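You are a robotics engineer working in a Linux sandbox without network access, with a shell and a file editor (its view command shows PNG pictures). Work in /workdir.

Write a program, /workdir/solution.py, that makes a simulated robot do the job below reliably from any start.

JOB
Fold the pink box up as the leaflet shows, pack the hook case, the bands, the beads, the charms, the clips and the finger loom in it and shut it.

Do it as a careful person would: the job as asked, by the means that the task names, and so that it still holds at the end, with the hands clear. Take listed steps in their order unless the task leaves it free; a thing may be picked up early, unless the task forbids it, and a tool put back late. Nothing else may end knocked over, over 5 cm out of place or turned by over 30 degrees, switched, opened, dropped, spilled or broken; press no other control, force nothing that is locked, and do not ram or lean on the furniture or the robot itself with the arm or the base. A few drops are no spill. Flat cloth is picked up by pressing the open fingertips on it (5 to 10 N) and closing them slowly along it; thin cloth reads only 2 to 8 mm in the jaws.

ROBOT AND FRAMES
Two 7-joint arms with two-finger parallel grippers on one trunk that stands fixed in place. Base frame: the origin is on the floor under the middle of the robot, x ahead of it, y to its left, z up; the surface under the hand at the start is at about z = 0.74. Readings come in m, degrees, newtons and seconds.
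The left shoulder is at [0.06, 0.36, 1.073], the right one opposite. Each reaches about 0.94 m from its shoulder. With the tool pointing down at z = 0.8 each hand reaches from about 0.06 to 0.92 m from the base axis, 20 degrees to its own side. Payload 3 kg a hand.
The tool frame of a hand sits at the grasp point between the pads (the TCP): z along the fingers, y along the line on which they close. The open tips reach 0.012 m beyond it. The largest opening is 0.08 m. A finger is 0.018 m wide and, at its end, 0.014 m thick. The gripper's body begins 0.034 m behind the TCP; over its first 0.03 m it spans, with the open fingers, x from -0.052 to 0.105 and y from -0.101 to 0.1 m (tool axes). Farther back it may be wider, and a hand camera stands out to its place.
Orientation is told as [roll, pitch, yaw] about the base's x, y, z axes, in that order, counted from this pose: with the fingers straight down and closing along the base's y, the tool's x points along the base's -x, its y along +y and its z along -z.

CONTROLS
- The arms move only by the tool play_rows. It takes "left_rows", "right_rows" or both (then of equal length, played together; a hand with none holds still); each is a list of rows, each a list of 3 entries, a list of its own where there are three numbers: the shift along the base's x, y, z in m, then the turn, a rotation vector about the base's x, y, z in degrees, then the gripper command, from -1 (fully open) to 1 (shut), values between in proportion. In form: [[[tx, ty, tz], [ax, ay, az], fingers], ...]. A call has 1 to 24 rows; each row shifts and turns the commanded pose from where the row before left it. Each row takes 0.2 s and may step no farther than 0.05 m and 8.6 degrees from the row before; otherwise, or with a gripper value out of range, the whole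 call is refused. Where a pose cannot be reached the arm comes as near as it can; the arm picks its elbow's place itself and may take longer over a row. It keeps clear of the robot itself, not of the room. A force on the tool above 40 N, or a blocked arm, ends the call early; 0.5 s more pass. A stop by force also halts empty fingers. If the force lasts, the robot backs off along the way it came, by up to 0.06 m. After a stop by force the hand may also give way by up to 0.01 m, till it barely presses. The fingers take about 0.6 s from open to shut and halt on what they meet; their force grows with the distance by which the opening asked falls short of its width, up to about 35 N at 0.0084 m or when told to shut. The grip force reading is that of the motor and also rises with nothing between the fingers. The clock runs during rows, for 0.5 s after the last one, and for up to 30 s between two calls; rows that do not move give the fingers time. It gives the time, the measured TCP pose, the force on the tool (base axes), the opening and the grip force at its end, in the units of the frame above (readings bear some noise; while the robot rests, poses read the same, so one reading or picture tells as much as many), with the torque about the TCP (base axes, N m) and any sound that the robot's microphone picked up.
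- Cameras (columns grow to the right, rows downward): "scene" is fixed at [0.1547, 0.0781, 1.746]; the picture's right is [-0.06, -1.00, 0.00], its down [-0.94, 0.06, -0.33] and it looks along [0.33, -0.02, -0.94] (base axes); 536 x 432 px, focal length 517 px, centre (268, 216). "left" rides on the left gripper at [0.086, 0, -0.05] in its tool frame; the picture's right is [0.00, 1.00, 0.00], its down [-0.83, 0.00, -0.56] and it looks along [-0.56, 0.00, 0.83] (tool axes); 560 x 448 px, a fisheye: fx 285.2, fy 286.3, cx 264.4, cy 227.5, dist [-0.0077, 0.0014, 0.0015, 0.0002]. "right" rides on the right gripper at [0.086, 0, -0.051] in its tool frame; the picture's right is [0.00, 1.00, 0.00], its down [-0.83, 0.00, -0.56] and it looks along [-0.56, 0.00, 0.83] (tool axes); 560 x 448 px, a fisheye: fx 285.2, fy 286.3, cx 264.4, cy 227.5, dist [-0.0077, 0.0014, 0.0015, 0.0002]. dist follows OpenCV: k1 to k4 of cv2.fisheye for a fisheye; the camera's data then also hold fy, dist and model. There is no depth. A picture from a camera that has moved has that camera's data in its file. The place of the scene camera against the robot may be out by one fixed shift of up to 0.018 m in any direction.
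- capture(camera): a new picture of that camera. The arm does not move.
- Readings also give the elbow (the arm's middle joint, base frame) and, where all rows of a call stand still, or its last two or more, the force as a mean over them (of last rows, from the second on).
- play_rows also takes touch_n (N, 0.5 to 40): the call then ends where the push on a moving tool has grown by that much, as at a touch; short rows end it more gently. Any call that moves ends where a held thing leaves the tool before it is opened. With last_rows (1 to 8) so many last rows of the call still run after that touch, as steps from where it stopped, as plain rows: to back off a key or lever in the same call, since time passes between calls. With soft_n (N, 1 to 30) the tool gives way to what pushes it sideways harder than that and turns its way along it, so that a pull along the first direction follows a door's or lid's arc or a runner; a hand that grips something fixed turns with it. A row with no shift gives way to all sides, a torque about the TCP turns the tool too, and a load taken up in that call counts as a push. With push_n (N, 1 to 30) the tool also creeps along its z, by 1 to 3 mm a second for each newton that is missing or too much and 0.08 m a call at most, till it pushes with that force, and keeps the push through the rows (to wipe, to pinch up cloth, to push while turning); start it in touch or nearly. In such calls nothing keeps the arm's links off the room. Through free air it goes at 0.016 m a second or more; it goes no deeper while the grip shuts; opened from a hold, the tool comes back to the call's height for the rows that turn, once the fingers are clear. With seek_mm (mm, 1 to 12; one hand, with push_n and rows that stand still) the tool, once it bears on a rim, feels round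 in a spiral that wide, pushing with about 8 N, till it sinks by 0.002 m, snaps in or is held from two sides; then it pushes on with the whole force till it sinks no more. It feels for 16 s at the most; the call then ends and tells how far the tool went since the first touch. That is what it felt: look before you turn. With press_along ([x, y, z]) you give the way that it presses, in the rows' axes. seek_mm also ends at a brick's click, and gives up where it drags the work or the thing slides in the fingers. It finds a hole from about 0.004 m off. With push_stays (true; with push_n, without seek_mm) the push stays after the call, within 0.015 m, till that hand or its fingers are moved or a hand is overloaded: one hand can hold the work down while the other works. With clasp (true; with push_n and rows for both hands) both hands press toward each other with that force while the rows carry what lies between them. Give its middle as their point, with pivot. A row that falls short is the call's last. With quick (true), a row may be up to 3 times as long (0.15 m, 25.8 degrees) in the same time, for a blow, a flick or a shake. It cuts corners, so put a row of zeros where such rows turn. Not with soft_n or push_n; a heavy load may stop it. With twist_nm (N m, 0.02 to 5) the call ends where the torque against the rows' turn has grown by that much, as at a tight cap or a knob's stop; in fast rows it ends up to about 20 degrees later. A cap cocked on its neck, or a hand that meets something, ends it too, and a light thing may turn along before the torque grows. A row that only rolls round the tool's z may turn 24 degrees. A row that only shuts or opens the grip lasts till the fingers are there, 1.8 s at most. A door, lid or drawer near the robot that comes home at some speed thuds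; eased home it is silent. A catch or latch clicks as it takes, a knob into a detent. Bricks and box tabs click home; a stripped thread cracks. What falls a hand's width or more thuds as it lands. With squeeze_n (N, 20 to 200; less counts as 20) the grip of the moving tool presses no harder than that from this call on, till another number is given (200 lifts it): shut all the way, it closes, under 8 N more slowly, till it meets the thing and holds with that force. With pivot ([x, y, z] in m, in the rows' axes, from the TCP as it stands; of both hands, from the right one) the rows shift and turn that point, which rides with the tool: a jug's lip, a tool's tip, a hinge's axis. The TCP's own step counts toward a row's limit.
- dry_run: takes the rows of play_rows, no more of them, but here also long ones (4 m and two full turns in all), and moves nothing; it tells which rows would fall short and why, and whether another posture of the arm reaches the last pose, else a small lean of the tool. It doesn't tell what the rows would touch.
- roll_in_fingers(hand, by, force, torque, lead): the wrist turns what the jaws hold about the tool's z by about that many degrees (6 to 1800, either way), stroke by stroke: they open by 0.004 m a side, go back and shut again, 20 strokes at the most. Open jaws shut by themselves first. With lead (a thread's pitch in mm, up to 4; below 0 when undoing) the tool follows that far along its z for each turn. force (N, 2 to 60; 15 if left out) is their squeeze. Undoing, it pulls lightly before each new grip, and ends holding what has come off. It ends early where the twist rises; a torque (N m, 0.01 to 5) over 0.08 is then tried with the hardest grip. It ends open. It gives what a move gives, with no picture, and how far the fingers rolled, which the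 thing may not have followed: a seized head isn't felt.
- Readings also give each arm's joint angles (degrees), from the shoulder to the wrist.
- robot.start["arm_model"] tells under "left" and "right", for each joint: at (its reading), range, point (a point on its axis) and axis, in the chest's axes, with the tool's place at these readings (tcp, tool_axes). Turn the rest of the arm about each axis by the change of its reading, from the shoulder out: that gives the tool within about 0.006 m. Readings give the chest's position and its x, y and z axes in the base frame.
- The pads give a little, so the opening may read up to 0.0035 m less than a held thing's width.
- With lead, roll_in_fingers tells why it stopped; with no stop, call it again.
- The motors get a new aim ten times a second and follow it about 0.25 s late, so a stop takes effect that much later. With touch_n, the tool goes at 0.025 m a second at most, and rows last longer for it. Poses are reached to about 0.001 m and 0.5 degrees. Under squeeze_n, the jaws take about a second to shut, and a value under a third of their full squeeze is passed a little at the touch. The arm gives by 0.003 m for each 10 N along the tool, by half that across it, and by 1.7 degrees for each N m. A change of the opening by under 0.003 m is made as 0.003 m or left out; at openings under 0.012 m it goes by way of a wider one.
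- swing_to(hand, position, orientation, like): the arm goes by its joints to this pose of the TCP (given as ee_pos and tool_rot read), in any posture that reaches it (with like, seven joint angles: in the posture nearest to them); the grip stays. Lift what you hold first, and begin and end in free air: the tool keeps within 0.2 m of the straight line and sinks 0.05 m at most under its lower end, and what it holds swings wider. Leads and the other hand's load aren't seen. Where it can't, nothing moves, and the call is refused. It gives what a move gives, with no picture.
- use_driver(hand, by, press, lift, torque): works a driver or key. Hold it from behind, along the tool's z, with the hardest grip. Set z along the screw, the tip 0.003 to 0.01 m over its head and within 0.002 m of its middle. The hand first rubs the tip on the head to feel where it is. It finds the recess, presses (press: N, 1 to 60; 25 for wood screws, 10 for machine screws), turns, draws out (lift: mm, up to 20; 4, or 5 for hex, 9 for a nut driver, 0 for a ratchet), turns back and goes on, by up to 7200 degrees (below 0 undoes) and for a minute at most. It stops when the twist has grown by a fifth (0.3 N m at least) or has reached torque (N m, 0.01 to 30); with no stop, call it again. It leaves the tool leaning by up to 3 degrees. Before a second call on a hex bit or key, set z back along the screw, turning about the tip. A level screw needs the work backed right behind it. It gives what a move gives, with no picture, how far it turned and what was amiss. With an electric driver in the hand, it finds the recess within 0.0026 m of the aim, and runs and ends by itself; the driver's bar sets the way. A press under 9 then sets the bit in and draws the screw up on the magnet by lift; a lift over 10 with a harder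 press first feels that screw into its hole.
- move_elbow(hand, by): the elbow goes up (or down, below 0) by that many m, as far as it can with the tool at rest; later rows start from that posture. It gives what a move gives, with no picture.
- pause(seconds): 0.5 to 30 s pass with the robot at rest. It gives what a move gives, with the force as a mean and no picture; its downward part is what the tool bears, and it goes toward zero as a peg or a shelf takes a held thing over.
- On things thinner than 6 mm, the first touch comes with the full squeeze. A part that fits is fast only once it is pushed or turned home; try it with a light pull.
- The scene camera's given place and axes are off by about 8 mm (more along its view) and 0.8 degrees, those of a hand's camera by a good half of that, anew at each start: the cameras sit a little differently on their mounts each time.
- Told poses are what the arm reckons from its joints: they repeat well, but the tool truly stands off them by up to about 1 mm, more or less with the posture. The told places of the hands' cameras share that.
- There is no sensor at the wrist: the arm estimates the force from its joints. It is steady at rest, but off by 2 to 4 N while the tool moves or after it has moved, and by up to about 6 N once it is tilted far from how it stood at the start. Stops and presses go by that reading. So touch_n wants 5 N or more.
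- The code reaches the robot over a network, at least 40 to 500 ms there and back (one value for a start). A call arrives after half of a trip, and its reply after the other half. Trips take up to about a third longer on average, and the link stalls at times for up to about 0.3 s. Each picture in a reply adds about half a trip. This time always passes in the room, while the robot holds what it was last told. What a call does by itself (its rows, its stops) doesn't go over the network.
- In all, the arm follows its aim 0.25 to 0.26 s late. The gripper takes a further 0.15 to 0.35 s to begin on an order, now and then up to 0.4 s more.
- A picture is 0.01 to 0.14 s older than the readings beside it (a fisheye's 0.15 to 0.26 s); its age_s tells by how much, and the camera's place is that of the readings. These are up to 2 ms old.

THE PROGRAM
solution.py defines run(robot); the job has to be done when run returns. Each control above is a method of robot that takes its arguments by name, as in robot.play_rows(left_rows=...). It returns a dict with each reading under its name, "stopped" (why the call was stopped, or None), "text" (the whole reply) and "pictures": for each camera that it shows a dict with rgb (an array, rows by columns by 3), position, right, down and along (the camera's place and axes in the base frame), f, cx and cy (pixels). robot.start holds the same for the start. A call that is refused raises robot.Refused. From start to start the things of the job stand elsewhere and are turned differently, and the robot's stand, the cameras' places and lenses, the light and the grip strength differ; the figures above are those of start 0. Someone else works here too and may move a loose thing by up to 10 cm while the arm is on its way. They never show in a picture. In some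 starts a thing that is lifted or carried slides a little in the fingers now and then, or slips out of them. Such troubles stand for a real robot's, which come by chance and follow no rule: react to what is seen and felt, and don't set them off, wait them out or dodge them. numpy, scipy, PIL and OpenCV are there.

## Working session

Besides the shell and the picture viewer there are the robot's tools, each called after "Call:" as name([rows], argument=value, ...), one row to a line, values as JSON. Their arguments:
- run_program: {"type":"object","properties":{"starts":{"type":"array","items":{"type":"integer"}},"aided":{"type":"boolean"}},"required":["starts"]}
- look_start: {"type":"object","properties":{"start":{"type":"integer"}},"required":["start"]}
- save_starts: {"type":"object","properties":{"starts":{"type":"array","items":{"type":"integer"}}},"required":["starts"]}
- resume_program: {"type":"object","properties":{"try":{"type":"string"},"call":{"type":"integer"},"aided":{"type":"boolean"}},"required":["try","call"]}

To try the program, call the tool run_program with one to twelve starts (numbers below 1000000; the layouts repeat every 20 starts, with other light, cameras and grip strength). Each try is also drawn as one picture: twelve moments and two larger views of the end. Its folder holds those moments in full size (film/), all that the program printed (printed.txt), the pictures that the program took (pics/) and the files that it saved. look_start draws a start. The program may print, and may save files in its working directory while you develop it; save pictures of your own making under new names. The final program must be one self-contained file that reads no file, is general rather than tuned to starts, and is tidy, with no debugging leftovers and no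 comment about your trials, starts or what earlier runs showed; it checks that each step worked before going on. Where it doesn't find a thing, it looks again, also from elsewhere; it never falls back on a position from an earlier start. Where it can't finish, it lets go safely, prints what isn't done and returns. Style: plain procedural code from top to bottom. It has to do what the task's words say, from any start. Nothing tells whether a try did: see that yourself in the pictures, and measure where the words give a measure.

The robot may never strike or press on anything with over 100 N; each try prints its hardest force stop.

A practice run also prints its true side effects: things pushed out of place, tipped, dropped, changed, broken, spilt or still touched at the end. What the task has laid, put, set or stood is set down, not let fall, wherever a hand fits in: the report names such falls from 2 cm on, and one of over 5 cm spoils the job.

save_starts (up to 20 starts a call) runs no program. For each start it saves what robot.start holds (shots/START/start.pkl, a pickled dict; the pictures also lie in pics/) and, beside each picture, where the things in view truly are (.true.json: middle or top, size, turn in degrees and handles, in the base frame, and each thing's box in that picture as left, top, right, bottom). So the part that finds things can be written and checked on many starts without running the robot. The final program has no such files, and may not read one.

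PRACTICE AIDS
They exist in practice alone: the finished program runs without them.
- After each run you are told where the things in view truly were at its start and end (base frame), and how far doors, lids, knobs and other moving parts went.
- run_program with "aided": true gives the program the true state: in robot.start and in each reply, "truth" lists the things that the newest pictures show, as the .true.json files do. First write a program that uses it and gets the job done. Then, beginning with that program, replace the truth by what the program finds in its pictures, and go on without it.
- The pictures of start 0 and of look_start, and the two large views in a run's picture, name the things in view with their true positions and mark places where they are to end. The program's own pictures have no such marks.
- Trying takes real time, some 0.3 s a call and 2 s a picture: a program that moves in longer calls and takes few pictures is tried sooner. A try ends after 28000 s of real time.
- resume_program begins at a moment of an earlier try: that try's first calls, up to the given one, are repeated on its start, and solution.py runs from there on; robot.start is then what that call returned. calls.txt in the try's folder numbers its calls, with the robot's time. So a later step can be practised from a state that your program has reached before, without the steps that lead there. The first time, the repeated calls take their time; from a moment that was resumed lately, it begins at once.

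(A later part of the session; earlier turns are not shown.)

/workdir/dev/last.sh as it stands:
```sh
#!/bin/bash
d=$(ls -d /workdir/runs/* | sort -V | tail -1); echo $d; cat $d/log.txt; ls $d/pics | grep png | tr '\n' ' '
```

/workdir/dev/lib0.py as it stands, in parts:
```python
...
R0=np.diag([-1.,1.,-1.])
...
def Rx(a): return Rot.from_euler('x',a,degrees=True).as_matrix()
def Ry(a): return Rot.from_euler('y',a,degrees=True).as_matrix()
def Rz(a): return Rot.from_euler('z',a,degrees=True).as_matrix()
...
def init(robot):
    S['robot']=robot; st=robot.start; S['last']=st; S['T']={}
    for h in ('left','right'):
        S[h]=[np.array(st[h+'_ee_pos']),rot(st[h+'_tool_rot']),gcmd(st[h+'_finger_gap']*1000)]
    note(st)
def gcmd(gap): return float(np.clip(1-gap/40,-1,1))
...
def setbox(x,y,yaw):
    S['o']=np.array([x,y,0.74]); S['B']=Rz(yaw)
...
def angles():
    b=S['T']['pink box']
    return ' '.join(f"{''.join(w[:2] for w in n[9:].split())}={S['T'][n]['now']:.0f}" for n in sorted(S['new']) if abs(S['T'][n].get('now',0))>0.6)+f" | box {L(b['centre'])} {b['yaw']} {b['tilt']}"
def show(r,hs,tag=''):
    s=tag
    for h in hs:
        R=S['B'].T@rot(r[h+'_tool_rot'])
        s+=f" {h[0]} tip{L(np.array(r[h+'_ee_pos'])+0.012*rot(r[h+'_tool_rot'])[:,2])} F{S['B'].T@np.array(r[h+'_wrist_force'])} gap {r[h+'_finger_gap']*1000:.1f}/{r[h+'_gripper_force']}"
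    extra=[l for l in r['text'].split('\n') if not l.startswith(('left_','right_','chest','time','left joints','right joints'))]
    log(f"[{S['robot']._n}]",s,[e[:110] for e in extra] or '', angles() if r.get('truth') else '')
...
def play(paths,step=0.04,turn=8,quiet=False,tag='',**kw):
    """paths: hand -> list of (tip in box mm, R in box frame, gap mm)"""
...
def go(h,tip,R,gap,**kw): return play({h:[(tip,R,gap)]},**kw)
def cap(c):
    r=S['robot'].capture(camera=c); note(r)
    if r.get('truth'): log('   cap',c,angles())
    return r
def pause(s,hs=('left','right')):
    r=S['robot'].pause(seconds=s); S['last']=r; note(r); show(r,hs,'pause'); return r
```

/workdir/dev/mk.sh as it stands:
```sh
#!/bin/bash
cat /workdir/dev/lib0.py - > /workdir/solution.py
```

Call:
run_program(starts=[0], aided=true)

```text
start 0: the program ran to its end; ended at 27 s after 20 calls; force stops 0; side effects: kit box is still touched; picture: runs/007_start0/film.png
truly, at the start (base frame, m): pink box middle [0.547, -0.035, 0.741], turned -3.0 degrees; hook case middle [0.468, -0.328, 0.748], turned 177.0 degrees; pink box inside top [0.547, -0.034, 0.743], turned -3.0 degrees; bands middle [0.43, 0.358, 0.75], turned -51.0 degrees; beads middle [0.73, 0.337, 0.75], turned 147.0 degrees; charms middle [0.5, 0.336, 0.75], turned 171.0 degrees; clips middle [0.497, -0.255, 0.748], turned -115.0 degrees; finger loom middle [0.58, -0.271, 0.751], turned -18.0 degrees; pink box wall top middle [0.54, -0.157, 0.741], turned to -0.0 degrees (shut 90.0, open 0.0); pink box inner wall middle [0.538, -0.184, 0.741], turned to 0.0 degrees (shut 90.0, open 0.0); pink box front wall middle [0.541, -0.13, 0.741], turned to -0.0 degrees (shut 90.0, open 0.0); pink box lid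 flap middle [0.563, 0.235, 0.741], turned to 0.0 degrees (shut 90.0, open 0.0); pink box left front ear middle [0.436, -0.126, 0.741], turned to -0.0 degrees (shut 90.0, open 0.0); pink box right front ear middle [0.646, -0.139, 0.741], turned to -0.0 degrees (shut 90.0, open 0.0); pink box lid middle [0.558, 0.15, 0.741], turned to 0.0 degrees (shut 90.0, open 0.0); pink box left side middle [0.442, -0.029, 0.741], turned to -0.0 degrees (shut 90.0, open 0.0)
truly, at the end (base frame, m): pink box middle [0.548, -0.04, 0.741], turned -4.0 degrees; hook case middle [0.468, -0.328, 0.748], turned 177.0 degrees; pink box inside top [0.548, -0.038, 0.743], turned -4.0 degrees; bands middle [0.43, 0.358, 0.75], turned -51.0 degrees; beads middle [0.73, 0.337, 0.75], turned 147.0 degrees; charms middle [0.5, 0.336, 0.75], turned 171.0 degrees; clips middle [0.497, -0.255, 0.748], turned -115.0 degrees; finger loom middle [0.58, -0.271, 0.751], turned -18.0 degrees; pink box back wall middle [0.554, 0.055, 0.742], turned to 0.3 degrees (shut 90.0, open 0.0); pink box right front ear middle [0.646, -0.144, 0.742], turned to -0.1 degrees (shut 90.0, open 0.0); pink box front wall middle [0.541, -0.135, 0.742], turned to -0.0 degrees (shut 90.0, open 0.0); pink box wall top middle [0.539, -0.161, 0.742], turned to -0.0 degrees (shut 90.0, open 0.0); pink box right side middle [0.653, -0.047, 0.742], turned to 0.1 degrees (shut 90.0, open 0.0); pink box left back ear middle [0.449, 0.062, 0.742], turned to 0.1 degrees (shut 90.0, open 0.0); pink box inner wall middle [0.537, -0.188, 0.742], turned to -0.0 degrees (shut 90.0, open 0.0); pink box left side middle [0.443, -0.032, 0.742], turned to 0.1 degrees (shut 90.0, open 0.0)
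truly, parts that move: pink box wall top turns from 90 (shut) to 0 (open) degrees: -0 at the start, -0 to -0 on the way, -0 at the end; pink box inner wall turns from 90 (shut) to 0 (open) degrees: 0 at the start, 0 to 0 on the way, -0 at the end; pink box front wall turns from 90 (shut) to 0 (open) degrees: -0 at the start, -0 to -0 on the way, -0 at the end; pink box lid flap turns from 90 (shut) to 0 (open) degrees: 0 at the start, 0 to 0 on the way, 0 at the end; pink box left front ear turns from 90 (shut) to 0 (open) degrees: -0 at the start, -0 to -0 on the way, -0 at the end; pink box right front ear turns from 90 (shut) to 0 (open) degrees: -0 at the start, -0.1 to -0 on the way, -0.1 at the end; pink box lid turns from 90 (shut) to 0 (open) degrees: 0 at the start, -0.2 to 0 on the way, -0.2 at the end; pink box left side turns from 90 (shut) to 0 (open) degrees: -0 at the start, -0 to 0.1 on the way, 0.1 at the end
```

```bash
cd /workdir; dev/last.sh
```

```text
/workdir/runs/007_start0
[2]  l tip[-19.5  89.6 150.1] F[ 0.6  2.1 -1.7] gap 79.9/0.1 r tip[ 99.9 -90.3 149.4] F[ 1.5 -1.3 -0.6] gap 79.9/0.1   | box [0. 0. 1.] -3.0 0
[3]  l tip[-10.2  55.2  12.5] F[1.4 1.1 0.9] gap 79.9/0.1   | box [0. 0. 1.] -3.0 0
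[4]  l tip[-9.4 55.7  7.5] F[0.7 0.6 3.5] gap 79.9/0.0   | box [0. 0. 1.] -3.0 0
[5]  l tip[-7.8 53.6  7.1] F[-3.3  8.8 23.8] gap 79.9/0.0   | box [0. 0. 1.] -3.0 0
[6]  r tip[ 94.8 -89.5  20.1] F[ 1.5 -1.4 -1. ] gap 79.9/0.1   | box [ 1.2 -2.9  1. ] -3.0 0
[7]  r tip[ 95.  -89.4   7.4] F[ 0.9 -0.5  0.9] gap 79.9/0.0   | box [ 1.2 -2.9  1. ] -3.0 0
[8]  r tip[ 95.4 -89.4   5.5] F[ 1.2 -0.3  0.5] gap 79.9/0.1   | box [ 1.2 -2.9  1. ] -3.0 0
[9]  r tip[ 95.  -89.1   4.5] F[ 0.3 -0.4  3.7] gap 79.9/0.0   | box [ 1.2 -2.9  1. ] -3.0 0
[10]  r tip[ 95.  -89.1   4.2] F[-1.3 -0.6  5.8] gap 79.7/0.1   | box [ 1.2 -2.9  1. ] -3.0 0
[11]  r tip[ 91.5 -89.4   4.4] F[4.6 1.2 2. ] gap 79.9/0.1   | box [ 1.2 -2.9  1. ] -3.0 0
[12]  r tip[ 89.5 -89.5   4.3] F[4.3 0.5 1.4] gap 79.9/0.0   | box [ 1.2 -2.9  1. ] -3.0 0
[13]  r tip[ 87.7 -89.5   4.5] F[4.6 1.1 1.3] gap 79.9/0.1   | box [ 1.2 -2.9  1. ] -3.0 0
[14]  r tip[ 87.  -89.9   4.2] F[8.1 1.1 0.6] gap 79.9/0.1   | box [ 1.2 -2.9  1. ] -4.0 0
[15]  r tip[ 86.5 -90.3   4.2] F[9.  1.1 0.4] gap 79.9/0.2   | box [ 1.2 -3.9  1. ] -4.0 0
[16]  r tip[ 83.5 -89.4   8.9] F[ 2.1  0.  -1.2] gap 79.9/0.1   | box [ 0.2 -4.   1. ] -4.0 0
[17]  r tip[ 82.9 -90.1  12.1] F[ 1.   1.1 -0.8] gap 79.9/0.0   | box [ 0.2 -4.   1. ] -4.0 0
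[18]  r tip[ 82.1 -90.   16.9] F[ 0.8 -0.6 -1.5] gap 79.9/0.1   | box [ 1.3 -4.9  1. ] -4.0 0
[19]  r tip[ 79.9 -89.8  21.2] F[ 2.2 -0.7 -2.6] gap 79.9/0.0   | box [ 1.3 -4.9  1. ] -4.0 0
[20]  r tip[ 78.1 -90.   24.9] F[ 2.6  0.3 -1.8] gap 79.9/0.0   | box [ 1.3 -4.9  1. ] -4.0 0
   cap right  | box [ 1.3 -4.9  1. ] -4.0 0
000_left.png 000_right.png 000_scene.png 024_right.png 
```

```bash
cd /workdir; sed -i "s/\['now'\]:.0f}/['now']:.1f}/; s/get('now',0))>0.6/get('now',0))>0.25/" dev/lib0.py; dev/mk.sh <<'E'
def run(robot):
    init(robot); setbox(0.547,-0.035,-3.4)
    RL=Rx(-30)@Rz(-90)@R0
    RR=Rx(15)@Ry(3)@Rz(90)@R0
    go('left',[-10,45,12],RL,80)
    go('left',[-10,45,7],RL,80)
    r=robot.play_rows(left_rows=[[[0,0,0],[0,0,0],-1]]*4,push_n=28,push_stays=True,press_along=[0,0,-1]); show(r,['left'])
    RR=Ry(3)@Rz(90)@R0
    go('right',[95,-95,20],RR,80)
    cap('right')
    for z in [4,2,1]:
        go('right',[95,-95,z],RR,80)
    for x in [88,86,84,82]:
        go('right',[x,-95,1],RR,80)
    for z in [2,3,4,5,6,8,10,12]:
        go('right',[82,-95,z],RR,80)
    cap('right')
E
```

```text
(no output)
```

Call:
resume_program(try="runs/007_start0", call=1, aided=true)

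```text
start 0: the program ran to its end; ended at 26 s after 21 calls; force stops 0; side effects: kit box is still touched; picture: runs/008_start0/film.png
truly, at the start (base frame, m): pink box middle [0.547, -0.035, 0.741], turned -3.0 degrees; hook case middle [0.468, -0.328, 0.748], turned 177.0 degrees; pink box inside top [0.547, -0.034, 0.743], turned -3.0 degrees; bands middle [0.43, 0.358, 0.75], turned -51.0 degrees; beads middle [0.73, 0.337, 0.75], turned 147.0 degrees; charms middle [0.5, 0.336, 0.75], turned 171.0 degrees; clips middle [0.497, -0.255, 0.748], turned -115.0 degrees; finger loom middle [0.58, -0.271, 0.751], turned -18.0 degrees; pink box wall top middle [0.54, -0.157, 0.741], turned to -0.0 degrees (shut 90.0, open 0.0); pink box inner wall middle [0.538, -0.184, 0.741], turned to 0.0 degrees (shut 90.0, open 0.0); pink box front wall middle [0.541, -0.13, 0.741], turned to -0.0 degrees (shut 90.0, open 0.0); pink box lid flap middle [0.563, 0.235, 0.741], turned to 0.0 degrees (shut 90.0, open 0.0); pink box left front ear middle [0.436, -0.126, 0.741], turned to -0.0 degrees (shut 90.0, open 0.0); pink box right front ear middle [0.646, -0.139, 0.741], turned to -0.0 degrees (shut 90.0, open 0.0); pink box lid middle [0.558, 0.15, 0.741], turned to 0.0 degrees (shut 90.0, open 0.0); pink box left side middle [0.442, -0.029, 0.741], turned to -0.0 degrees (shut 90.0, open 0.0)
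truly, at the end (base frame, m): pink box middle [0.547, -0.036, 0.741], turned -4.0 degrees; hook case middle [0.468, -0.328, 0.748], turned 177.0 degrees; pink box inside top [0.547, -0.034, 0.743], turned -4.0 degrees; bands middle [0.43, 0.358, 0.75], turned -51.0 degrees; beads middle [0.73, 0.337, 0.75], turned 147.0 degrees; charms middle [0.5, 0.336, 0.75], turned 171.0 degrees; clips middle [0.497, -0.255, 0.748], turned -115.0 degrees; finger loom middle [0.58, -0.271, 0.751], turned -18.0 degrees; pink box right front ear middle [0.645, -0.14, 0.742], turned to 0.7 degrees (shut 90.0, open 0.0); pink box back wall middle [0.553, 0.059, 0.741], turned to 0.2 degrees (shut 90.0, open 0.0); pink box front wall middle [0.54, -0.131, 0.742], turned to -0.0 degrees (shut 90.0, open 0.0); pink box wall top middle [0.538, -0.158, 0.742], turned to -0.0 degrees (shut 90.0, open 0.0); pink box right side middle [0.652, -0.043, 0.742], turned to 1.3 degrees (shut 90.0, open 0.0); pink box inner wall middle [0.536, -0.184, 0.742], turned to -0.0 degrees (shut 90.0, open 0.0); pink box left back ear middle [0.448, 0.066, 0.742], turned to 0.1 degrees (shut 90.0, open 0.0); pink box left side middle [0.442, -0.029, 0.742], turned to 0.1 degrees (shut 90.0, open 0.0)
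truly, parts that move: pink box wall top turns from 90 (shut) to 0 (open) degrees: -0 at the start, -0 to -0 on the way, -0 at the end; pink box inner wall turns from 90 (shut) to 0 (open) degrees: 0 at the start, 0 to 0 on the way, -0 at the end; pink box front wall turns from 90 (shut) to 0 (open) degrees: -0 at the start, -0 to -0 on the way, -0 at the end; pink box lid flap turns from 90 (shut) to 0 (open) degrees: 0 at the start, 0 to 0 on the way, 0 at the end; pink box left front ear turns from 90 (shut) to 0 (open) degrees: -0 at the start, -0 to -0 on the way, -0 at the end; pink box right front ear turns from 90 (shut) to 0 (open) degrees: -0 at the start, -0 to 1.5 on the way, 0.7 at the end; pink box lid turns from 90 (shut) to 0 (open) degrees: 0 at the start, 0 to 0 on the way, -0 at the end; pink box left side turns from 90 (shut) to 0 (open) degrees: -0 at the start, -0 to 0.1 on the way, 0.1 at the end
```

```bash
cd /workdir; dev/last.sh
```

```text
/workdir/runs/008_start0
[2]  l tip[-9.9 45.3 13. ] F[1.3 1.2 0.4] gap 79.9/0.1   | box [0. 0. 1.] -3.0 0
[3]  l tip[-10.5  45.7   7.6] F[ 1.4 -0.   2.5] gap 79.9/0.0   | box [0. 0. 1.] -3.0 0
[4]  l tip[-10.4  45.7   6.8] F[-6.3  2.6 29.7] gap 79.9/0.1   | box [0. 0. 1.] -3.0 0
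[5]  r tip[ 95.2 -94.2  20.9] F[ 1.1 -1.2 -0.6] gap 79.9/0.0   | box [0. 0. 1.] -3.0 0
   cap right  | box [0. 0. 1.] -3.0 0
[7]  r tip[ 95.4 -94.2   4.8] F[1.3 1.6 0.4] gap 79.9/0.1   | box [0. 0. 1.] -3.0 0
[8]  r tip[ 94.8 -94.3   3.2] F[ 1.   2.4 -0.3] gap 79.9/0.0   | box [0. 0. 1.] -3.0 0
[9]  r tip[ 95.2 -94.1   1.6] F[0.2 1.1 0.8] gap 79.9/0.0   | box [0. 0. 1.] -3.0 0
[10]  r tip[ 88.2 -94.3   1.6] F[2.4 0.8 2.8] gap 79.9/0.0   | box [0. 0. 1.] -3.0 0
[11]  r tip[ 86.8 -94.4   1.4] F[3.6 1.1 2.6] gap 79.9/0.1   | box [0. 0. 1.] -3.0 0
[12]  r tip[ 86.  -94.8   1.4] F[7.2 1.4 1. ] gap 79.9/0.3   | box [0. 0. 1.] -3.0 0
[13]  r tip[ 84.8 -95.6   1.6] F[8.1 0.9 0.4] gap 79.9/0.2  risi=0.3 | box [ 0.1 -1.   1. ] -4.0 0
[14]  r tip[ 84.7 -95.6   2.4] F[7.5 0.2 0.8] gap 79.9/0.2  risi=1.4 | box [ 0.1 -1.   1. ] -4.0 0
[15]  r tip[ 84.7 -95.8   3.2] F[6.7 0.1 0.2] gap 79.9/0.2  risi=2.4 | box [ 0.1 -1.   1. ] -4.0 0
[16]  r tip[ 84.8 -95.9   4.1] F[ 6.9 -0.4 -0.7] gap 79.9/0.1  risi=3.2 | box [ 0.1 -1.   1. ] -4.0 0
[17]  r tip[ 84.5 -96.1   4.8] F[ 7.  -1.  -1.2] gap 79.9/0.0  rifrea=0.7 risi=3.7 | box [ 0.1 -1.   1. ] -4.0 0
[18]  r tip[ 84.3 -96.    5.3] F[ 7.1 -1.3 -1.3] gap 79.9/0.6  rifrea=1.5 risi=4.1 | box [ 0.1 -1.   1. ] -4.0 0
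[19]  r tip[ 81.5 -94.5   7.8] F[1.6 0.8 0.2] gap 79.9/0.1  rifrea=0.7 risi=1.3 | box [ 0.1 -1.   1. ] -4.0 0
[20]  r tip[ 82.3 -94.7   9.8] F[1.3 1.1 0.1] gap 79.9/0.0  rifrea=0.7 risi=1.3 | box [ 0.1 -1.   1. ] -4.0 0
[21]  r tip[ 82.5 -94.6  11.7] F[ 1.5  0.5 -0.7] gap 79.9/0.1  rifrea=0.7 risi=1.3 | box [ 0.1 -1.   1. ] -4.0 0
   cap right rifrea=0.7 risi=1.3 | box [ 0.1 -1.   1. ] -4.0 0
007_right.png 026_right.png 
```

```bash
cd /workdir; dev/mk.sh <<'E'
def run(robot):
    init(robot); setbox(0.547,-0.035,-3.4)
    def R(b): return Ry(b)@Rz(90)@R0
    go('right',[92,0,60],R(2.5),80)
    go('right',[92,0,4],R(2.5),80)
    cap('right')
    go('right',[92,0,-3],R(2.5),80)
    go('right',[92,0,-8],R(2.5),80)
    for g in [76,73,70]:
        go('right',[92,0,-8],R(2.5),g)
    for b,g in [(1,70),(-0.5,70),(-2,70),(-3.5,67),(-5,67),(-6.5,64),(-8,64),(-10,60),(-12,56)]:
        go('right',[92,0,-8+44*np.radians(2.5-b)],R(b),g)
    cap('right')
E
```

```text
(no output)
```

Call:
run_program(starts=[0], aided=true)

```text
start 0: the program ran to its end; ended at 21 s after 18 calls; force stops 0; side effects: kit box is still touched; picture: runs/009_start0/film.png
truly, at the start (base frame, m): pink box middle [0.547, -0.035, 0.741], turned -3.0 degrees; hook case middle [0.468, -0.328, 0.748], turned 177.0 degrees; pink box inside top [0.547, -0.034, 0.743], turned -3.0 degrees; bands middle [0.43, 0.358, 0.75], turned -51.0 degrees; beads middle [0.73, 0.337, 0.75], turned 147.0 degrees; charms middle [0.5, 0.336, 0.75], turned 171.0 degrees; clips middle [0.497, -0.255, 0.748], turned -115.0 degrees; finger loom middle [0.58, -0.271, 0.751], turned -18.0 degrees; pink box wall top middle [0.54, -0.157, 0.741], turned to -0.0 degrees (shut 90.0, open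 0.0); pink box inner wall middle [0.538, -0.184, 0.741], turned to 0.0 degrees (shut 90.0, open 0.0); pink box front wall middle [0.541, -0.13, 0.741], turned to -0.0 degrees (shut 90.0, open 0.0); pink box lid flap middle [0.563, 0.235, 0.741], turned to 0.0 degrees (shut 90.0, open 0.0); pink box left front ear middle [0.436, -0.126, 0.741], turned to -0.0 degrees (shut 90.0, open 0.0); pink box right front ear middle [0.646, -0.139, 0.741], turned to -0.0 degrees (shut 90.0, open 0.0); pink box lid middle [0.558, 0.15, 0.741], turned to 0.0 degrees (shut 90.0, open 0.0); pink box left side middle [0.442, -0.029, 0.741], turned to -0.0 degrees (shut 90.0, open 0.0)
truly, at the end (base frame, m): pink box middle [0.553, -0.035, 0.741], turned -3.0 degrees; hook case middle [0.468, -0.328, 0.748], turned 177.0 degrees; pink box inside top [0.553, -0.034, 0.743], turned -3.0 degrees; bands middle [0.43, 0.358, 0.75], turned -51.0 degrees; beads middle [0.73, 0.337, 0.75], turned 147.0 degrees; charms middle [0.5, 0.336, 0.75], turned 171.0 degrees; clips middle [0.497, -0.255, 0.748], turned -115.0 degrees; finger loom middle [0.58, -0.271, 0.751], turned -18.0 degrees; pink box right side middle [0.658, -0.041, 0.742], turned to 1.4 degrees (shut 90.0, open 0.0); pink box right back ear middle [0.663, 0.054, 0.742], turned to 0.1 degrees (shut 90.0, open 0.0); pink box right front ear middle [0.652, -0.138, 0.742], turned to 0.0 degrees (shut 90.0, open 0.0); pink box back wall middle [0.558, 0.06, 0.741], turned to 0.1 degrees (shut 90.0, open 0.0); pink box front wall middle [0.548, -0.131, 0.742], turned to 0.0 degrees (shut 90.0, open 0.0); pink box wall top middle [0.546, -0.157, 0.742], turned to 0.0 degrees (shut 90.0, open 0.0); pink box inner wall middle [0.545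, -0.184, 0.742], turned to 0.0 degrees (shut 90.0, open 0.0); pink box right lid wing middle [0.657, 0.147, 0.741], turned to 0.0 degrees (shut 90.0, open 0.0)
truly, parts that move: pink box wall top turns from 90 (shut) to 0 (open) degrees: -0 at the start, -0 to -0 on the way, 0 at the end; pink box inner wall turns from 90 (shut) to 0 (open) degrees: 0 at the start, 0 to 0 on the way, 0 at the end; pink box front wall turns from 90 (shut) to 0 (open) degrees: -0 at the start, -0 to 0.1 on the way, 0 at the end; pink box lid flap turns from 90 (shut) to 0 (open) degrees: 0 at the start, 0 to 0 on the way, 0 at the end; pink box left front ear turns from 90 (shut) to 0 (open) degrees: -0 at the start, -0 to -0 on the way, -0 at the end; pink box right front ear turns from 90 (shut) to 0 (open) degrees: -0 at the start, -0 to -0 on the way, 0 at the end; pink box lid turns from 90 (shut) to 0 (open) degrees: 0 at the start, 0 to 0 on the way, 0 at the end; pink box left side turns from 90 (shut) to 0 (open) degrees: -0 at the start, -0 to -0 on the way, -0 at the end
```

```bash
cd /workdir; dev/last.sh
```

```text
/workdir/runs/009_start0
[2]  r tip[91.3  0.  59.9] F[-1.1 -2.1  0. ] gap 79.9/0.1   | box [0. 0. 1.] -3.0 0
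[3]  r tip[91.9 -0.5  5. ] F[-0.4 -0.1 -0.2] gap 79.9/0.0   | box [0. 0. 1.] -3.0 0
   cap right  | box [0. 0. 1.] -3.0 0
[5]  r tip[92.1 -0.2  0.9] F[-4.  -2.9  6.5] gap 79.4/0.0   | box [0. 0. 1.] -3.0 0
[6]  r tip[92.1 -0.1  0.8] F[-8.9 -6.1 16.6] gap 79.4/0.1   | box [0. 0. 1.] -3.0 0
[7]  r tip[92.6  0.1  0.8] F[-8.4 -6.1 19.1] gap 75.9/0.1   | box [2.  0.1 1. ] -3.0 0
[8]  r tip[93.8  0.1  0.7] F[-3.  -3.4 17.9] gap 73.7/2.3   | box [3.  0.2 1. ] -3.0 0
[9]  r tip[95.3  0.3  0.8] F[-0.5 -2.5 16. ] gap 69.4/0.1  risi=0.3 | box [2.  0.1 1. ] -3.0 0
[10]  r tip[95.2  0.3  1. ] F[ 3.4 -2.2 12.7] gap 69.4/0.1  risi=0.5 | box [2.  0.1 1. ] -3.0 0
[11]  r tip[95.1  0.6  2.1] F[ 2.8 -1.3 11.3] gap 69.4/0.1  risi=1.5 | box [2.  0.1 1. ] -3.0 0
[12]  r tip[94.9  0.3  3.1] F[5.4 0.1 9.4] gap 69.1/0.0  risi=1.4 | box [2.  0.1 1. ] -3.0 0
[13]  r tip[93.6  0.7  3.9] F[ 2.1 -1.5 11.2] gap 65.9/0.1  risi=1.4 | box [2.  0.1 1. ] -3.0 0
[14]  r tip[93.3  0.6  4.8] F[ 1.4 -0.   8.6] gap 65.6/0.0  risi=1.4 | box [2.  0.1 1. ] -3.0 0
[15]  r tip[93.4  0.4  5.9] F[1.2 0.4 9.2] gap 65.6/0.1  risi=1.4 | box [2.  0.1 1. ] -3.0 0
[16]  r tip[93.4  0.6  6.9] F[ 0.9 -0.2  9.8] gap 65.6/0.0  risi=1.4 | box [2.  0.1 1. ] -3.0 0
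[17]  r tip[92.5  0.7  8.3] F[-1.6 -2.   9. ] gap 59.7/0.1  risi=1.4 | box [5.  0.3 1. ] -3.0 0
[18]  r tip[91.9  0.9  9.1] F[-2.1 -1.6  9.1] gap 56.4/0.9  risi=1.4 | box [6.  0.4 1. ] -3.0 0
   cap right risi=1.4 | box [6.  0.4 1. ] -3.0 0
000_left.png 000_right.png 000_scene.png 003_right.png 021_right.png 
```

```bash
cd /workdir; dev/mk.sh <<'E'
def run(robot):
    init(robot); setbox(0.547,-0.035,-3.4)
    RL=Rz(-90)@R0
    RR=Rx(20)@Rz(90)@R0
    play({'left':[([0,310,100],RL,0)],'right':[([0,140,100],RR,60)]})
    go('right',[0,140,12],RR,60)
    go('right',[0,140,6],RR,60)
    r=robot.play_rows(right_rows=[[[0,0,0],[0,0,0],gcmd(60)]]*4,push_n=30,push_stays=True,press_along=[0,0,-1]); show(r,['right'])
    go('left',[0,305,10],RL,0)
    go('left',[0,305,1],RL,0)
    for z in [-1,-2.5]: go('left',[0,305,z],RL,0)
    for y in [300,298,296,294,292]: go('left',[0,y,-2],RL,0)
    for z in [0,1,2,3,4,5,6,8,10,12]: go('left',[0,292-z*0.2,z],RL,0)
    cap('left')
E
```

```text
(no output)
```

Call:
run_program(starts=[0], aided=true)

```text
start 0: the program ran to its end; ended at 29 s after 24 calls; force stops 1, the hardest at 40 N; side effects: kit box lid is still touched; picture: runs/010_start0/film.png
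truly, at the start (base frame, m): pink box middle [0.547, -0.035, 0.741], turned -3.0 degrees; hook case middle [0.468, -0.328, 0.748], turned 177.0 degrees; pink box inside top [0.547, -0.034, 0.743], turned -3.0 degrees; bands middle [0.43, 0.358, 0.75], turned -51.0 degrees; beads middle [0.73, 0.337, 0.75], turned 147.0 degrees; charms middle [0.5, 0.336, 0.75], turned 171.0 degrees; clips middle [0.497, -0.255, 0.748], turned -115.0 degrees; finger loom middle [0.58, -0.271, 0.751], turned -18.0 degrees; pink box wall top middle [0.54, -0.157, 0.741], turned to -0.0 degrees (shut 90.0, open 0.0); pink box inner wall middle [0.538, -0.184, 0.741], turned to 0.0 degrees (shut 90.0, open 0.0); pink box front wall middle [0.541, -0.13, 0.741], turned to -0.0 degrees (shut 90.0, open 0.0); pink box lid flap middle [0.563, 0.235, 0.741], turned to 0.0 degrees (shut 90.0, open 0.0); pink box left front ear middle [0.436, -0.126, 0.741], turned to -0.0 degrees (shut 90.0, open 0.0); pink box right front ear middle [0.646, -0.139, 0.741], turned to -0.0 degrees (shut 90.0, open 0.0); pink box lid middle [0.558, 0.15, 0.741], turned to 0.0 degrees (shut 90.0, open 0.0); pink box left side middle [0.442, -0.029, 0.741], turned to -0.0 degrees (shut 90.0, open 0.0)
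truly, at the end (base frame, m): pink box middle [0.547, -0.041, 0.742], turned -3.0 degrees; hook case middle [0.468, -0.328, 0.748], turned 177.0 degrees; bands middle [0.43, 0.358, 0.75], turned -51.0 degrees; beads middle [0.73, 0.337, 0.75], turned 147.0 degrees; charms middle [0.5, 0.336, 0.75], turned 171.0 degrees; clips middle [0.497, -0.255, 0.748], turned -115.0 degrees; pink box lid flap middle [0.561, 0.229, 0.742], turned to 1.3 degrees (shut 90.0, open 0.0); pink box lid middle [0.557, 0.144, 0.741], turned to 0.0 degrees (shut 90.0, open 0.0); pink box back wall middle [0.552, 0.054, 0.741], turned to -0.0 degrees (shut 90.0, open 0.0); pink box right lid wing middle [0.652, 0.141, 0.742], turned to 0.3 degrees (shut 90.0, open 0.0); pink box left lid wing middle [0.462, 0.152, 0.742], turned to 0.4 degrees (shut 90.0, open 0.0); pink box right back ear middle [0.657, 0.047, 0.742], turned to 0.0 degrees (shut 90.0, open 0.0); pink box left back ear middle [0.447, 0.059, 0.742], turned to 0.0 degrees (shut 90.0, open 0.0); pink box right side middle [0.652, -0.047, 0.742], turned to 0.0 degrees (shut 90.0, open 0.0); pink box left side middle [0.442, -0.036, 0.742], turned to 0.0 degrees (shut 90.0, open 0.0); pink box front wall middle [0.542, -0.137, 0.742], turned to 0.0 degrees (shut 90.0, open 0.0)
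truly, parts that move: pink box wall top turns from 90 (shut) to 0 (open) degrees: -0 at the start, -0 to -0 on the way, -0 at the end; pink box inner wall turns from 90 (shut) to 0 (open) degrees: 0 at the start, 0 to 0 on the way, 0 at the end; pink box front wall turns from 90 (shut) to 0 (open) degrees: -0 at the start, -0 to -0 on the way, 0 at the end; pink box lid flap turns from 90 (shut) to 0 (open) degrees: 0 at the start, 0 to 1.5 on the way, 1.3 at the end; pink box left front ear turns from 90 (shut) to 0 (open) degrees: -0 at the start, -0 to -0 on the way, -0 at the end; pink box right front ear turns from 90 (shut) to 0 (open) degrees: -0 at the start, -0 to -0 on the way, -0 at the end; pink box lid turns from 90 (shut) to 0 (open) degrees: 0 at the start, 0 to 0.8 on the way, 0 at the end; pink box left side turns from 90 (shut) to 0 (open) degrees: -0 at the start, -0 to -0 on the way, 0 at the end
```

```bash
cd /workdir; dev/last.sh
```

```text
/workdir/runs/010_start0
[2]  l tip[ -0.5 310.7 100. ] F[ 1.3  1.1 -0.4] gap 0.0/26.7 r tip[  0.4 139.8 100.4] F[ 0.1 -1.8 -1.2] gap 59.9/0.1   | box [0. 0. 1.] -3.0 0
[3]  r tip[  0.4 139.9  12.5] F[1.6 0.6 0.6] gap 59.9/0.0   | box [0. 0. 1.] -3.0 0
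[4]  r tip[  0.8 139.9   6.6] F[0.5 0.8 0.1] gap 59.9/0.1   | box [0. 0. 1.] -3.0 0
[5]  r tip[  1.4 140.3   4.5] F[-6.9 -6.  29.7] gap 60.2/1.2   | box [0. 0. 1.] -3.0 0
[6]  l tip[ -1.3 305.2  10.5] F[1.5 1.9 0.8] gap 0.0/27.1  leliwi=0.3 riliwi=0.3 | box [0. 0. 2.] -3.0 0
[7]  l tip[ -1.2 305.2   1.6] F[ 2.2 -0.3 -0.1] gap 0.0/27.0  leliwi=0.3 riliwi=0.3 | box [0. 0. 2.] -3.0 0
[8]  l tip[ -0.4 306.    0.2] F[0.8 3.  3.5] gap 0.0/26.6  leliwi=0.4 riliwi=0.3 | box [0. 0. 2.] -3.0 0
[9]  l tip[ -0.4 306.    0.2] F[-0.1  3.1  5.9] gap 0.0/27.5  leliwi=0.4 riliwi=0.3 | box [1.  0.1 2. ] -3.0 0
[10]  l tip[  0.1 304.3   0.2] F[ 0.9 -0.3  0.4] gap 0.0/0.1 ['stops so far: 1, the hardest at 40 N', 'stopped in row 1 (left hand): the force on the tool passed its limit at 40 N (the readings are from after the '] leliwi=0.4 riliwi=0.3 | box [0. 0. 2.] -3.0 0
[11]  l tip[  0.  299.6   0. ] F[-0.3  3.9  5.1] gap 0.0/0.1 ['stops so far: 1, the hardest at 40 N'] leliwi=0.4 riliwi=0.3 | box [0. 0. 1.] -3.0 0
[12]  l tip[  0.6 298.5   0.4] F[1.2 6.5 3.2] gap 0.3/0.7 ['stops so far: 1, the hardest at 40 N'] leliwi=0.4 riliwi=0.3 | box [ 0.1 -1.   2. ] -3.0 0
[13]  l tip[  0.7 296.8   0.2] F[1.1 7.3 5.1] gap 0.3/0.9 ['stops so far: 1, the hardest at 40 N'] leliwi=0.4 riliwi=0.3 | box [ 0.1 -2.   2. ] -3.0 0
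[14]  l tip[  0.3 295.9   0.1] F[3.  9.  4.5] gap 0.0/0.7 ['stops so far: 1, the hardest at 40 N'] leliwi=0.4 riliwi=0.3 | box [ 0.2 -3.   1. ] -3.0 0
[15]  l tip[  0.1 293.6   0.2] F[1.7 6.9 2.5] gap 0.0/0.2 ['stops so far: 1, the hardest at 40 N'] leliwi=0.4 riliwi=0.3 | box [ 0.4 -6.   1. ] -3.0 0
[16]  l tip[ -0.1 293.3   0.6] F[1.8 4.8 0.5] gap 0.0/0.2 ['stops so far: 1, the hardest at 40 N'] leliwi=0.4 lifl=0.7 riliwi=0.3 | box [ 0.4 -6.   1. ] -3.0 0
[17]  l tip[ -0.2 293.    0.7] F[1.8 5.1 0.4] gap 0.0/0.3 ['stops so far: 1, the hardest at 40 N'] leliwi=0.4 lifl=1.0 riliwi=0.3 | box [ 0.4 -6.   2. ] -3.0 0
[18]  l tip[ -1.  292.7   2.2] F[ 2.2  5.2 -0.2] gap 0.0/0.1 ['stops so far: 1, the hardest at 40 N'] leliwi=0.4 li=0.4 lifl=1.3 riliwi=0.3 | box [ 0.4 -6.   1. ] -3.0 0
[19]  l tip[ -0.3 292.7   3.2] F[ 0.8  4.7 -0.6] gap 0.0/0.0 ['stops so far: 1, the hardest at 40 N'] leliwi=0.4 li=0.8 lifl=1.4 riliwi=0.3 | box [ 0.4 -7.   1. ] -3.0 0
[20]  l tip[ -0.6 292.6   3.4] F[ 1.5  5.1 -0.8] gap 0.0/0.2 ['stops so far: 1, the hardest at 40 N'] leliwi=0.4 li=0.8 lifl=1.5 riliwi=0.3 | box [ 0.4 -7.   1. ] -3.0 0
[21]  l tip[ -0.5 291.3   6.8] F[ 0.3  1.7 -1.7] gap 0.0/0.0 ['stops so far: 1, the hardest at 40 N'] leliwi=0.4 lifl=1.3 riliwi=0.3 | box [ 0.4 -7.   2. ] -3.0 0
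[22]  l tip[ -0.3 291.2   9. ] F[ 1.3  1.4 -1.2] gap 0.0/0.0 ['stops so far: 1, the hardest at 40 N'] leliwi=0.4 lifl=1.3 riliwi=0.3 | box [ 0.4 -6.   2. ] -3.0 0
[23]  l tip[ -0.3 290.3  10.8] F[ 1.9  2.3 -0.6] gap 0.0/0.0 ['stops so far: 1, the hardest at 40 N'] leliwi=0.4 lifl=1.3 riliwi=0.3 | box [ 0.4 -6.   2. ] -3.0 0
[24]  l tip[ -0.4 290.9  12.8] F[ 2.4  1.8 -2.2] gap 0.0/0.0 ['stops so far: 1, the hardest at 40 N'] leliwi=0.4 lifl=1.3 riliwi=0.3 | box [ 0.4 -6.   2. ] -3.0 0
   cap left leliwi=0.4 lifl=1.3 riliwi=0.3 | box [ 0.4 -6.   2. ] -3.0 0
000_left.png 000_right.png 000_scene.png 029_left.png 
```

```bash
cd /workdir; sed -i "s/'left joints','right joints'))\]/'left joints','right joints','stops so far'))]/; s/e\[:110\]/e[:200]/; s/get('now',0))>0.25/get('now',0))>0.45/" dev/lib0.py; dev/mk.sh <<'E'
def run(robot):
    init(robot); setbox(0.547,-0.035,-3.4)
    RL=Rz(-90)@R0
    RR=Rx(20)@Rz(90)@R0
    go('right',[0,140,20],RR,60)
    go('right',[0,190,20],RR,60)
    go('right',[0,190,6],RR,60)
    r=robot.play_rows(right_rows=[[[0,0,0],[0,0,0],gcmd(60)]]*4,push_n=30,push_stays=True,press_along=[0,0,-1]); show(r,['right'])
    go('left',[0,300,10],RL,0)
    go('left',[0,300,1],RL,0)
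    for z in [-0.5]: go('left',[0,300,z],RL,0)
    for y in [298,296,294,292]: play({'left':[([0,y,-0.5],RL,0)]},step=0.001)
    for z in [1,2,3,4,5,6,8,10,12]: go('left',[0,292-z*0.2,z],RL,0)
    cap('left')
E
```

```text
(no output)
```

Call:
resume_program(try="runs/010_start0", call=1, aided=true)

```text
start 0: the program ran to its end; ended at 26 s after 21 calls; force stops 0; side effects: kit box lid is still touched; picture: runs/011_start0/film.png
truly, at the start (base frame, m): pink box middle [0.547, -0.035, 0.741], turned -3.0 degrees; hook case middle [0.468, -0.328, 0.748], turned 177.0 degrees; pink box inside top [0.547, -0.034, 0.743], turned -3.0 degrees; bands middle [0.43, 0.358, 0.75], turned -51.0 degrees; beads middle [0.73, 0.337, 0.75], turned 147.0 degrees; charms middle [0.5, 0.336, 0.75], turned 171.0 degrees; clips middle [0.497, -0.255, 0.748], turned -115.0 degrees; finger loom middle [0.58, -0.271, 0.751], turned -18.0 degrees; pink box wall top middle [0.54, -0.157, 0.741], turned to -0.0 degrees (shut 90.0, open 0.0); pink box inner wall middle [0.538, -0.184, 0.741], turned to 0.0 degrees (shut 90.0, open 0.0); pink box front wall middle [0.541, -0.13, 0.741], turned to -0.0 degrees (shut 90.0, open 0.0); pink box lid flap middle [0.563, 0.235, 0.741], turned to 0.0 degrees (shut 90.0, open 0.0); pink box left front ear middle [0.436, -0.126, 0.741], turned to -0.0 degrees (shut 90.0, open 0.0); pink box right front ear middle [0.646, -0.139, 0.741], turned to -0.0 degrees (shut 90.0, open 0.0); pink box lid middle [0.558, 0.15, 0.741], turned to 0.0 degrees (shut 90.0, open 0.0); pink box left side middle [0.442, -0.029, 0.741], turned to -0.0 degrees (shut 90.0, open 0.0)
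truly, at the end (base frame, m): pink box middle [0.548, -0.035, 0.742], turned -3.0 degrees; bands middle [0.43, 0.358, 0.75], turned -51.0 degrees; beads middle [0.73, 0.337, 0.75], turned 147.0 degrees; charms middle [0.5, 0.336, 0.75], turned 171.0 degrees; clips middle [0.497, -0.255, 0.748], turned -115.0 degrees; pink box lid middle [0.559, 0.15, 0.741], turned to 0.1 degrees (shut 90.0, open 0.0); pink box lid flap middle [0.564, 0.235, 0.742], turned to 1.4 degrees (shut 90.0, open 0.0); pink box back wall middle [0.554, 0.06, 0.741], turned to -0.1 degrees (shut 90.0, open 0.0); pink box right lid wing middle [0.654, 0.147, 0.741], turned to 0.2 degrees (shut 90.0, open 0.0); pink box left lid wing middle [0.465, 0.158, 0.741], turned to 0.2 degrees (shut 90.0, open 0.0); pink box right back ear middle [0.659, 0.053, 0.742], turned to 0.0 degrees (shut 90.0, open 0.0); pink box left back ear middle [0.449, 0.066, 0.742], turned to 0.0 degrees (shut 90.0, open 0.0); pink box right side middle [0.653, -0.041, 0.742], turned to -0.0 degrees (shut 90.0, open 0.0); pink box left side middle [0.443, -0.029, 0.741], turned to 0.0 degrees (shut 90.0, open 0.0); pink box front wall middle [0.543, -0.13, 0.742], turned to 0.0 degrees (shut 90.0, open 0.0); pink box right front ear middle [0.648, -0.139, 0.742], turned to -0.0 degrees (shut 90.0, open 0.0)
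truly, parts that move: pink box wall top turns from 90 (shut) to 0 (open) degrees: -0 at the start, -0 to -0 on the way, -0 at the end; pink box inner wall turns from 90 (shut) to 0 (open) degrees: 0 at the start, 0 to 0 on the way, 0 at the end; pink box front wall turns from 90 (shut) to 0 (open) degrees: -0 at the start, -0 to -0 on the way, 0 at the end; pink box lid flap turns from 90 (shut) to 0 (open) degrees: 0 at the start, 0 to 5.9 on the way, 1.4 at the end; pink box left front ear turns from 90 (shut) to 0 (open) degrees: -0 at the start, -0 to -0 on the way, -0 at the end; pink box right front ear turns from 90 (shut) to 0 (open) degrees: -0 at the start, -0 to -0 on the way, -0 at the end; pink box lid turns from 90 (shut) to 0 (open) degrees: 0 at the start, 0 to 0.1 on the way, 0.1 at the end; pink box left side turns from 90 (shut) to 0 (open) degrees: -0 at the start, -0 to -0 on the way, 0 at the end
```

```bash
cd /workdir; dev/last.sh
```

```text
/workdir/runs/011_start0
[2]  r tip[ -0.1 140.1  20.1] F[1.7 0.6 0.2] gap 59.9/0.0   | box [0. 0. 1.] -3.0 0
[3]  r tip[ -0.1 190.2  19.7] F[-0.3 -2.9 -1.3] gap 59.9/0.0   | box [0. 0. 1.] -3.0 0
[4]  r tip[  0.3 190.5   6. ] F[ 1.9 -1.2 -0.9] gap 59.9/0.0   | box [0. 0. 1.] -3.0 0
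[5]  r tip[  1.2 191.3   4.6] F[-5.  -8.3 29.5] gap 60.2/0.6   | box [0. 0. 1.] -3.0 0
[6]  l tip[ -0.4 299.   11.5] F[0.9 0.7 0.3] gap 0.0/27.5   | box [1.  0.1 2. ] -3.0 0
[7]  l tip[ -0.9 299.9   1.8] F[1.3 2.4 0.6] gap 0.0/27.6   | box [1.  0.1 2. ] -3.0 0
[8]  l tip[ -0.2 300.    0.5] F[-0.2  1.6  0. ] gap 0.0/27.1   | box [1.  0.1 2. ] -3.0 0
[9]  l tip[ -0.2 299.9   0.4] F[0.6 5.5 0.8] gap 0.0/27.3   | box [1.  0.1 2. ] -3.0 0
[10]  l tip[ -0.2 299.9   0.4] F[0.4 9.6 1. ] gap 0.0/27.3   | box [1.  0.1 2. ] -3.0 0
[11]  l tip[ -0.3 299.9   0.4] F[ 0.1 13.6  1.6] gap 0.0/27.0   | box [1.  0.1 2. ] -3.0 0
[12]  l tip[ -0.3 299.8   0.5] F[-0.  17.4  1.8] gap 0.0/27.8   | box [1.  0.1 2. ] -3.0 0
[13]  l tip[ -0.3 299.6   1.5] F[ 1.  16.7 -0.7] gap 0.0/27.1  lifl=1.7 | box [1.  0.1 2. ] -3.0 0
[14]  l tip[ -0.3 299.3   2.4] F[ 1.2 17.  -1.7] gap 0.0/27.1  lifl=3.2 | box [1.  0.1 2. ] -3.0 0
[15]  l tip[ -0.3 299.1   3.4] F[ 1.9 17.3 -2.1] gap 0.0/27.5  lifl=4.5 | box [1.  0.1 2. ] -3.0 0
[16]  l tip[ -0.1 298.8   4.5] F[ 1.6 17.7 -1.9] gap 0.0/27.8  lifl=5.9 | box [1.  0.1 2. ] -3.0 0
[17]  l tip[ -0.3 290.7   5.8] F[1.4 0.9 1.1] gap 0.0/27.0  lifl=1.4 | box [1.  0.1 2. ] -3.0 0
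[18]  l tip[ -0.4 290.3   6.5] F[ 1.4  2.2 -0.2] gap 0.0/27.0  lifl=1.4 | box [1.  0.1 2. ] -3.0 0
[19]  l tip[  0.  289.9   8.4] F[ 0.6  0.8 -0.7] gap 0.0/27.2  lifl=1.4 | box [1.  0.1 2. ] -3.0 0
[20]  l tip[ -0.2 289.5  10.6] F[ 0.6  0.1 -0.2] gap 0.0/26.8  lifl=1.4 | box [1.  0.1 2. ] -3.0 0
[21]  l tip[ -0.3 289.2  12.3] F[ 1.   0.1 -0.7] gap 0.0/26.9  lifl=1.4 | box [1.  0.1 2. ] -3.0 0
   cap left lifl=1.4 | box [1.  0.1 2. ] -3.0 0
026_left.png 
```

```bash
cd /workdir; dev/mk.sh <<'E'
def run(robot):
    init(robot); setbox(0.547,-0.035,-3.4)
    RL=Rz(-90)@R0
    go('left',[0,303,10],RL,0)
    go('left',[0,302,1],RL,0)
    for z in [-0.5]: go('left',[0,302,z],RL,0)
    for y in [298,293]: play({'left':[([0,y,-0.5],RL,0)]},step=0.001)
    for z in [1,3,5,7,9,11]: go('left',[0,293-z*0.1,z],Rx(-z*0.8)@RL,0)
    for y in [288,284,280,276,272,268,264,262]: go('left',[0,y,11],Rx(-9)@RL,0)
    cap('left')
    go('left',[0,300,11],Rx(-9)@RL,0)
    pause(3,['left'])
E
```

```text
(no output)
```

Call:
resume_program(try="runs/011_start0", call=21, aided=true)

```text
start 0: the program ran to its end; ended at 53 s after 22 calls; force stops 0; side effects: kit box lid is still touched; picture: runs/012_start0/film.png
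truly, at the start (base frame, m): pink box middle [0.547, -0.035, 0.741], turned -3.0 degrees; hook case middle [0.468, -0.328, 0.748], turned 177.0 degrees; pink box inside top [0.547, -0.034, 0.743], turned -3.0 degrees; bands middle [0.43, 0.358, 0.75], turned -51.0 degrees; beads middle [0.73, 0.337, 0.75], turned 147.0 degrees; charms middle [0.5, 0.336, 0.75], turned 171.0 degrees; clips middle [0.497, -0.255, 0.748], turned -115.0 degrees; finger loom middle [0.58, -0.271, 0.751], turned -18.0 degrees; pink box wall top middle [0.54, -0.157, 0.741], turned to -0.0 degrees (shut 90.0, open 0.0); pink box inner wall middle [0.538, -0.184, 0.741], turned to 0.0 degrees (shut 90.0, open 0.0); pink box front wall middle [0.541, -0.13, 0.741], turned to -0.0 degrees (shut 90.0, open 0.0); pink box lid flap middle [0.563, 0.235, 0.741], turned to 0.0 degrees (shut 90.0, open 0.0); pink box left front ear middle [0.436, -0.126, 0.741], turned to -0.0 degrees (shut 90.0, open 0.0); pink box right front ear middle [0.646, -0.139, 0.741], turned to -0.0 degrees (shut 90.0, open 0.0); pink box lid middle [0.558, 0.15, 0.741], turned to 0.0 degrees (shut 90.0, open 0.0); pink box left side middle [0.442, -0.029, 0.741], turned to -0.0 degrees (shut 90.0, open 0.0)
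truly, at the end (base frame, m): pink box middle [0.546, -0.052, 0.741], turned -4.0 degrees; pink box inside top [0.546, -0.051, 0.743], turned -4.0 degrees; bands middle [0.43, 0.358, 0.75], turned -51.0 degrees; beads middle [0.73, 0.337, 0.75], turned 147.0 degrees; charms middle [0.5, 0.336, 0.75], turned 171.0 degrees; clips middle [0.497, -0.255, 0.748], turned -115.0 degrees; pink box lid middle [0.559, 0.132, 0.741], turned to 0.0 degrees (shut 90.0, open 0.0); pink box lid flap middle [0.566, 0.216, 0.748], turned to 20.8 degrees (shut 90.0, open 0.0); pink box right lid wing middle [0.654, 0.128, 0.742], turned to 0.3 degrees (shut 90.0, open 0.0); pink box left lid wing middle [0.465, 0.142, 0.742], turned to 0.3 degrees (shut 90.0, open 0.0); pink box back wall middle [0.553, 0.043, 0.741], turned to -0.0 degrees (shut 90.0, open 0.0); pink box right back ear middle [0.657, 0.034, 0.742], turned to 0.1 degrees (shut 90.0, open 0.0); pink box left back ear middle [0.448, 0.05, 0.742], turned to 0.2 degrees (shut 90.0, open 0.0); pink box right side middle [0.651, -0.06, 0.742], turned to 0.1 degrees (shut 90.0, open 0.0); pink box left side middle [0.441, -0.045, 0.742], turned to 0.0 degrees (shut 90.0, open 0.0); pink box front wall middle [0.539, -0.147, 0.742], turned to -0.0 degrees (shut 90.0, open 0.0)
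truly, parts that move: pink box wall top turns from 90 (shut) to 0 (open) degrees: -0 at the start, -0 to -0 on the way, -0 at the end; pink box inner wall turns from 90 (shut) to 0 (open) degrees: 0 at the start, 0 to 0 on the way, 0 at the end; pink box front wall turns from 90 (shut) to 0 (open) degrees: -0 at the start, -0 to -0 on the way, -0 at the end; pink box lid flap turns from 90 (shut) to 0 (open) degrees: 0 at the start, 0 to 44.9 on the way, 20.8 at the end; pink box left front ear turns from 90 (shut) to 0 (open) degrees: -0 at the start, -0 to -0 on the way, -0 at the end; pink box right front ear turns from 90 (shut) to 0 (open) degrees: -0 at the start, -0 to -0 on the way, -0 at the end; pink box lid turns from 90 (shut) to 0 (open) degrees: 0 at the start, 0 to 0.3 on the way, 0 at the end; pink box left side turns from 90 (shut) to 0 (open) degrees: -0 at the start, -0 to -0 on the way, 0 at the end
```

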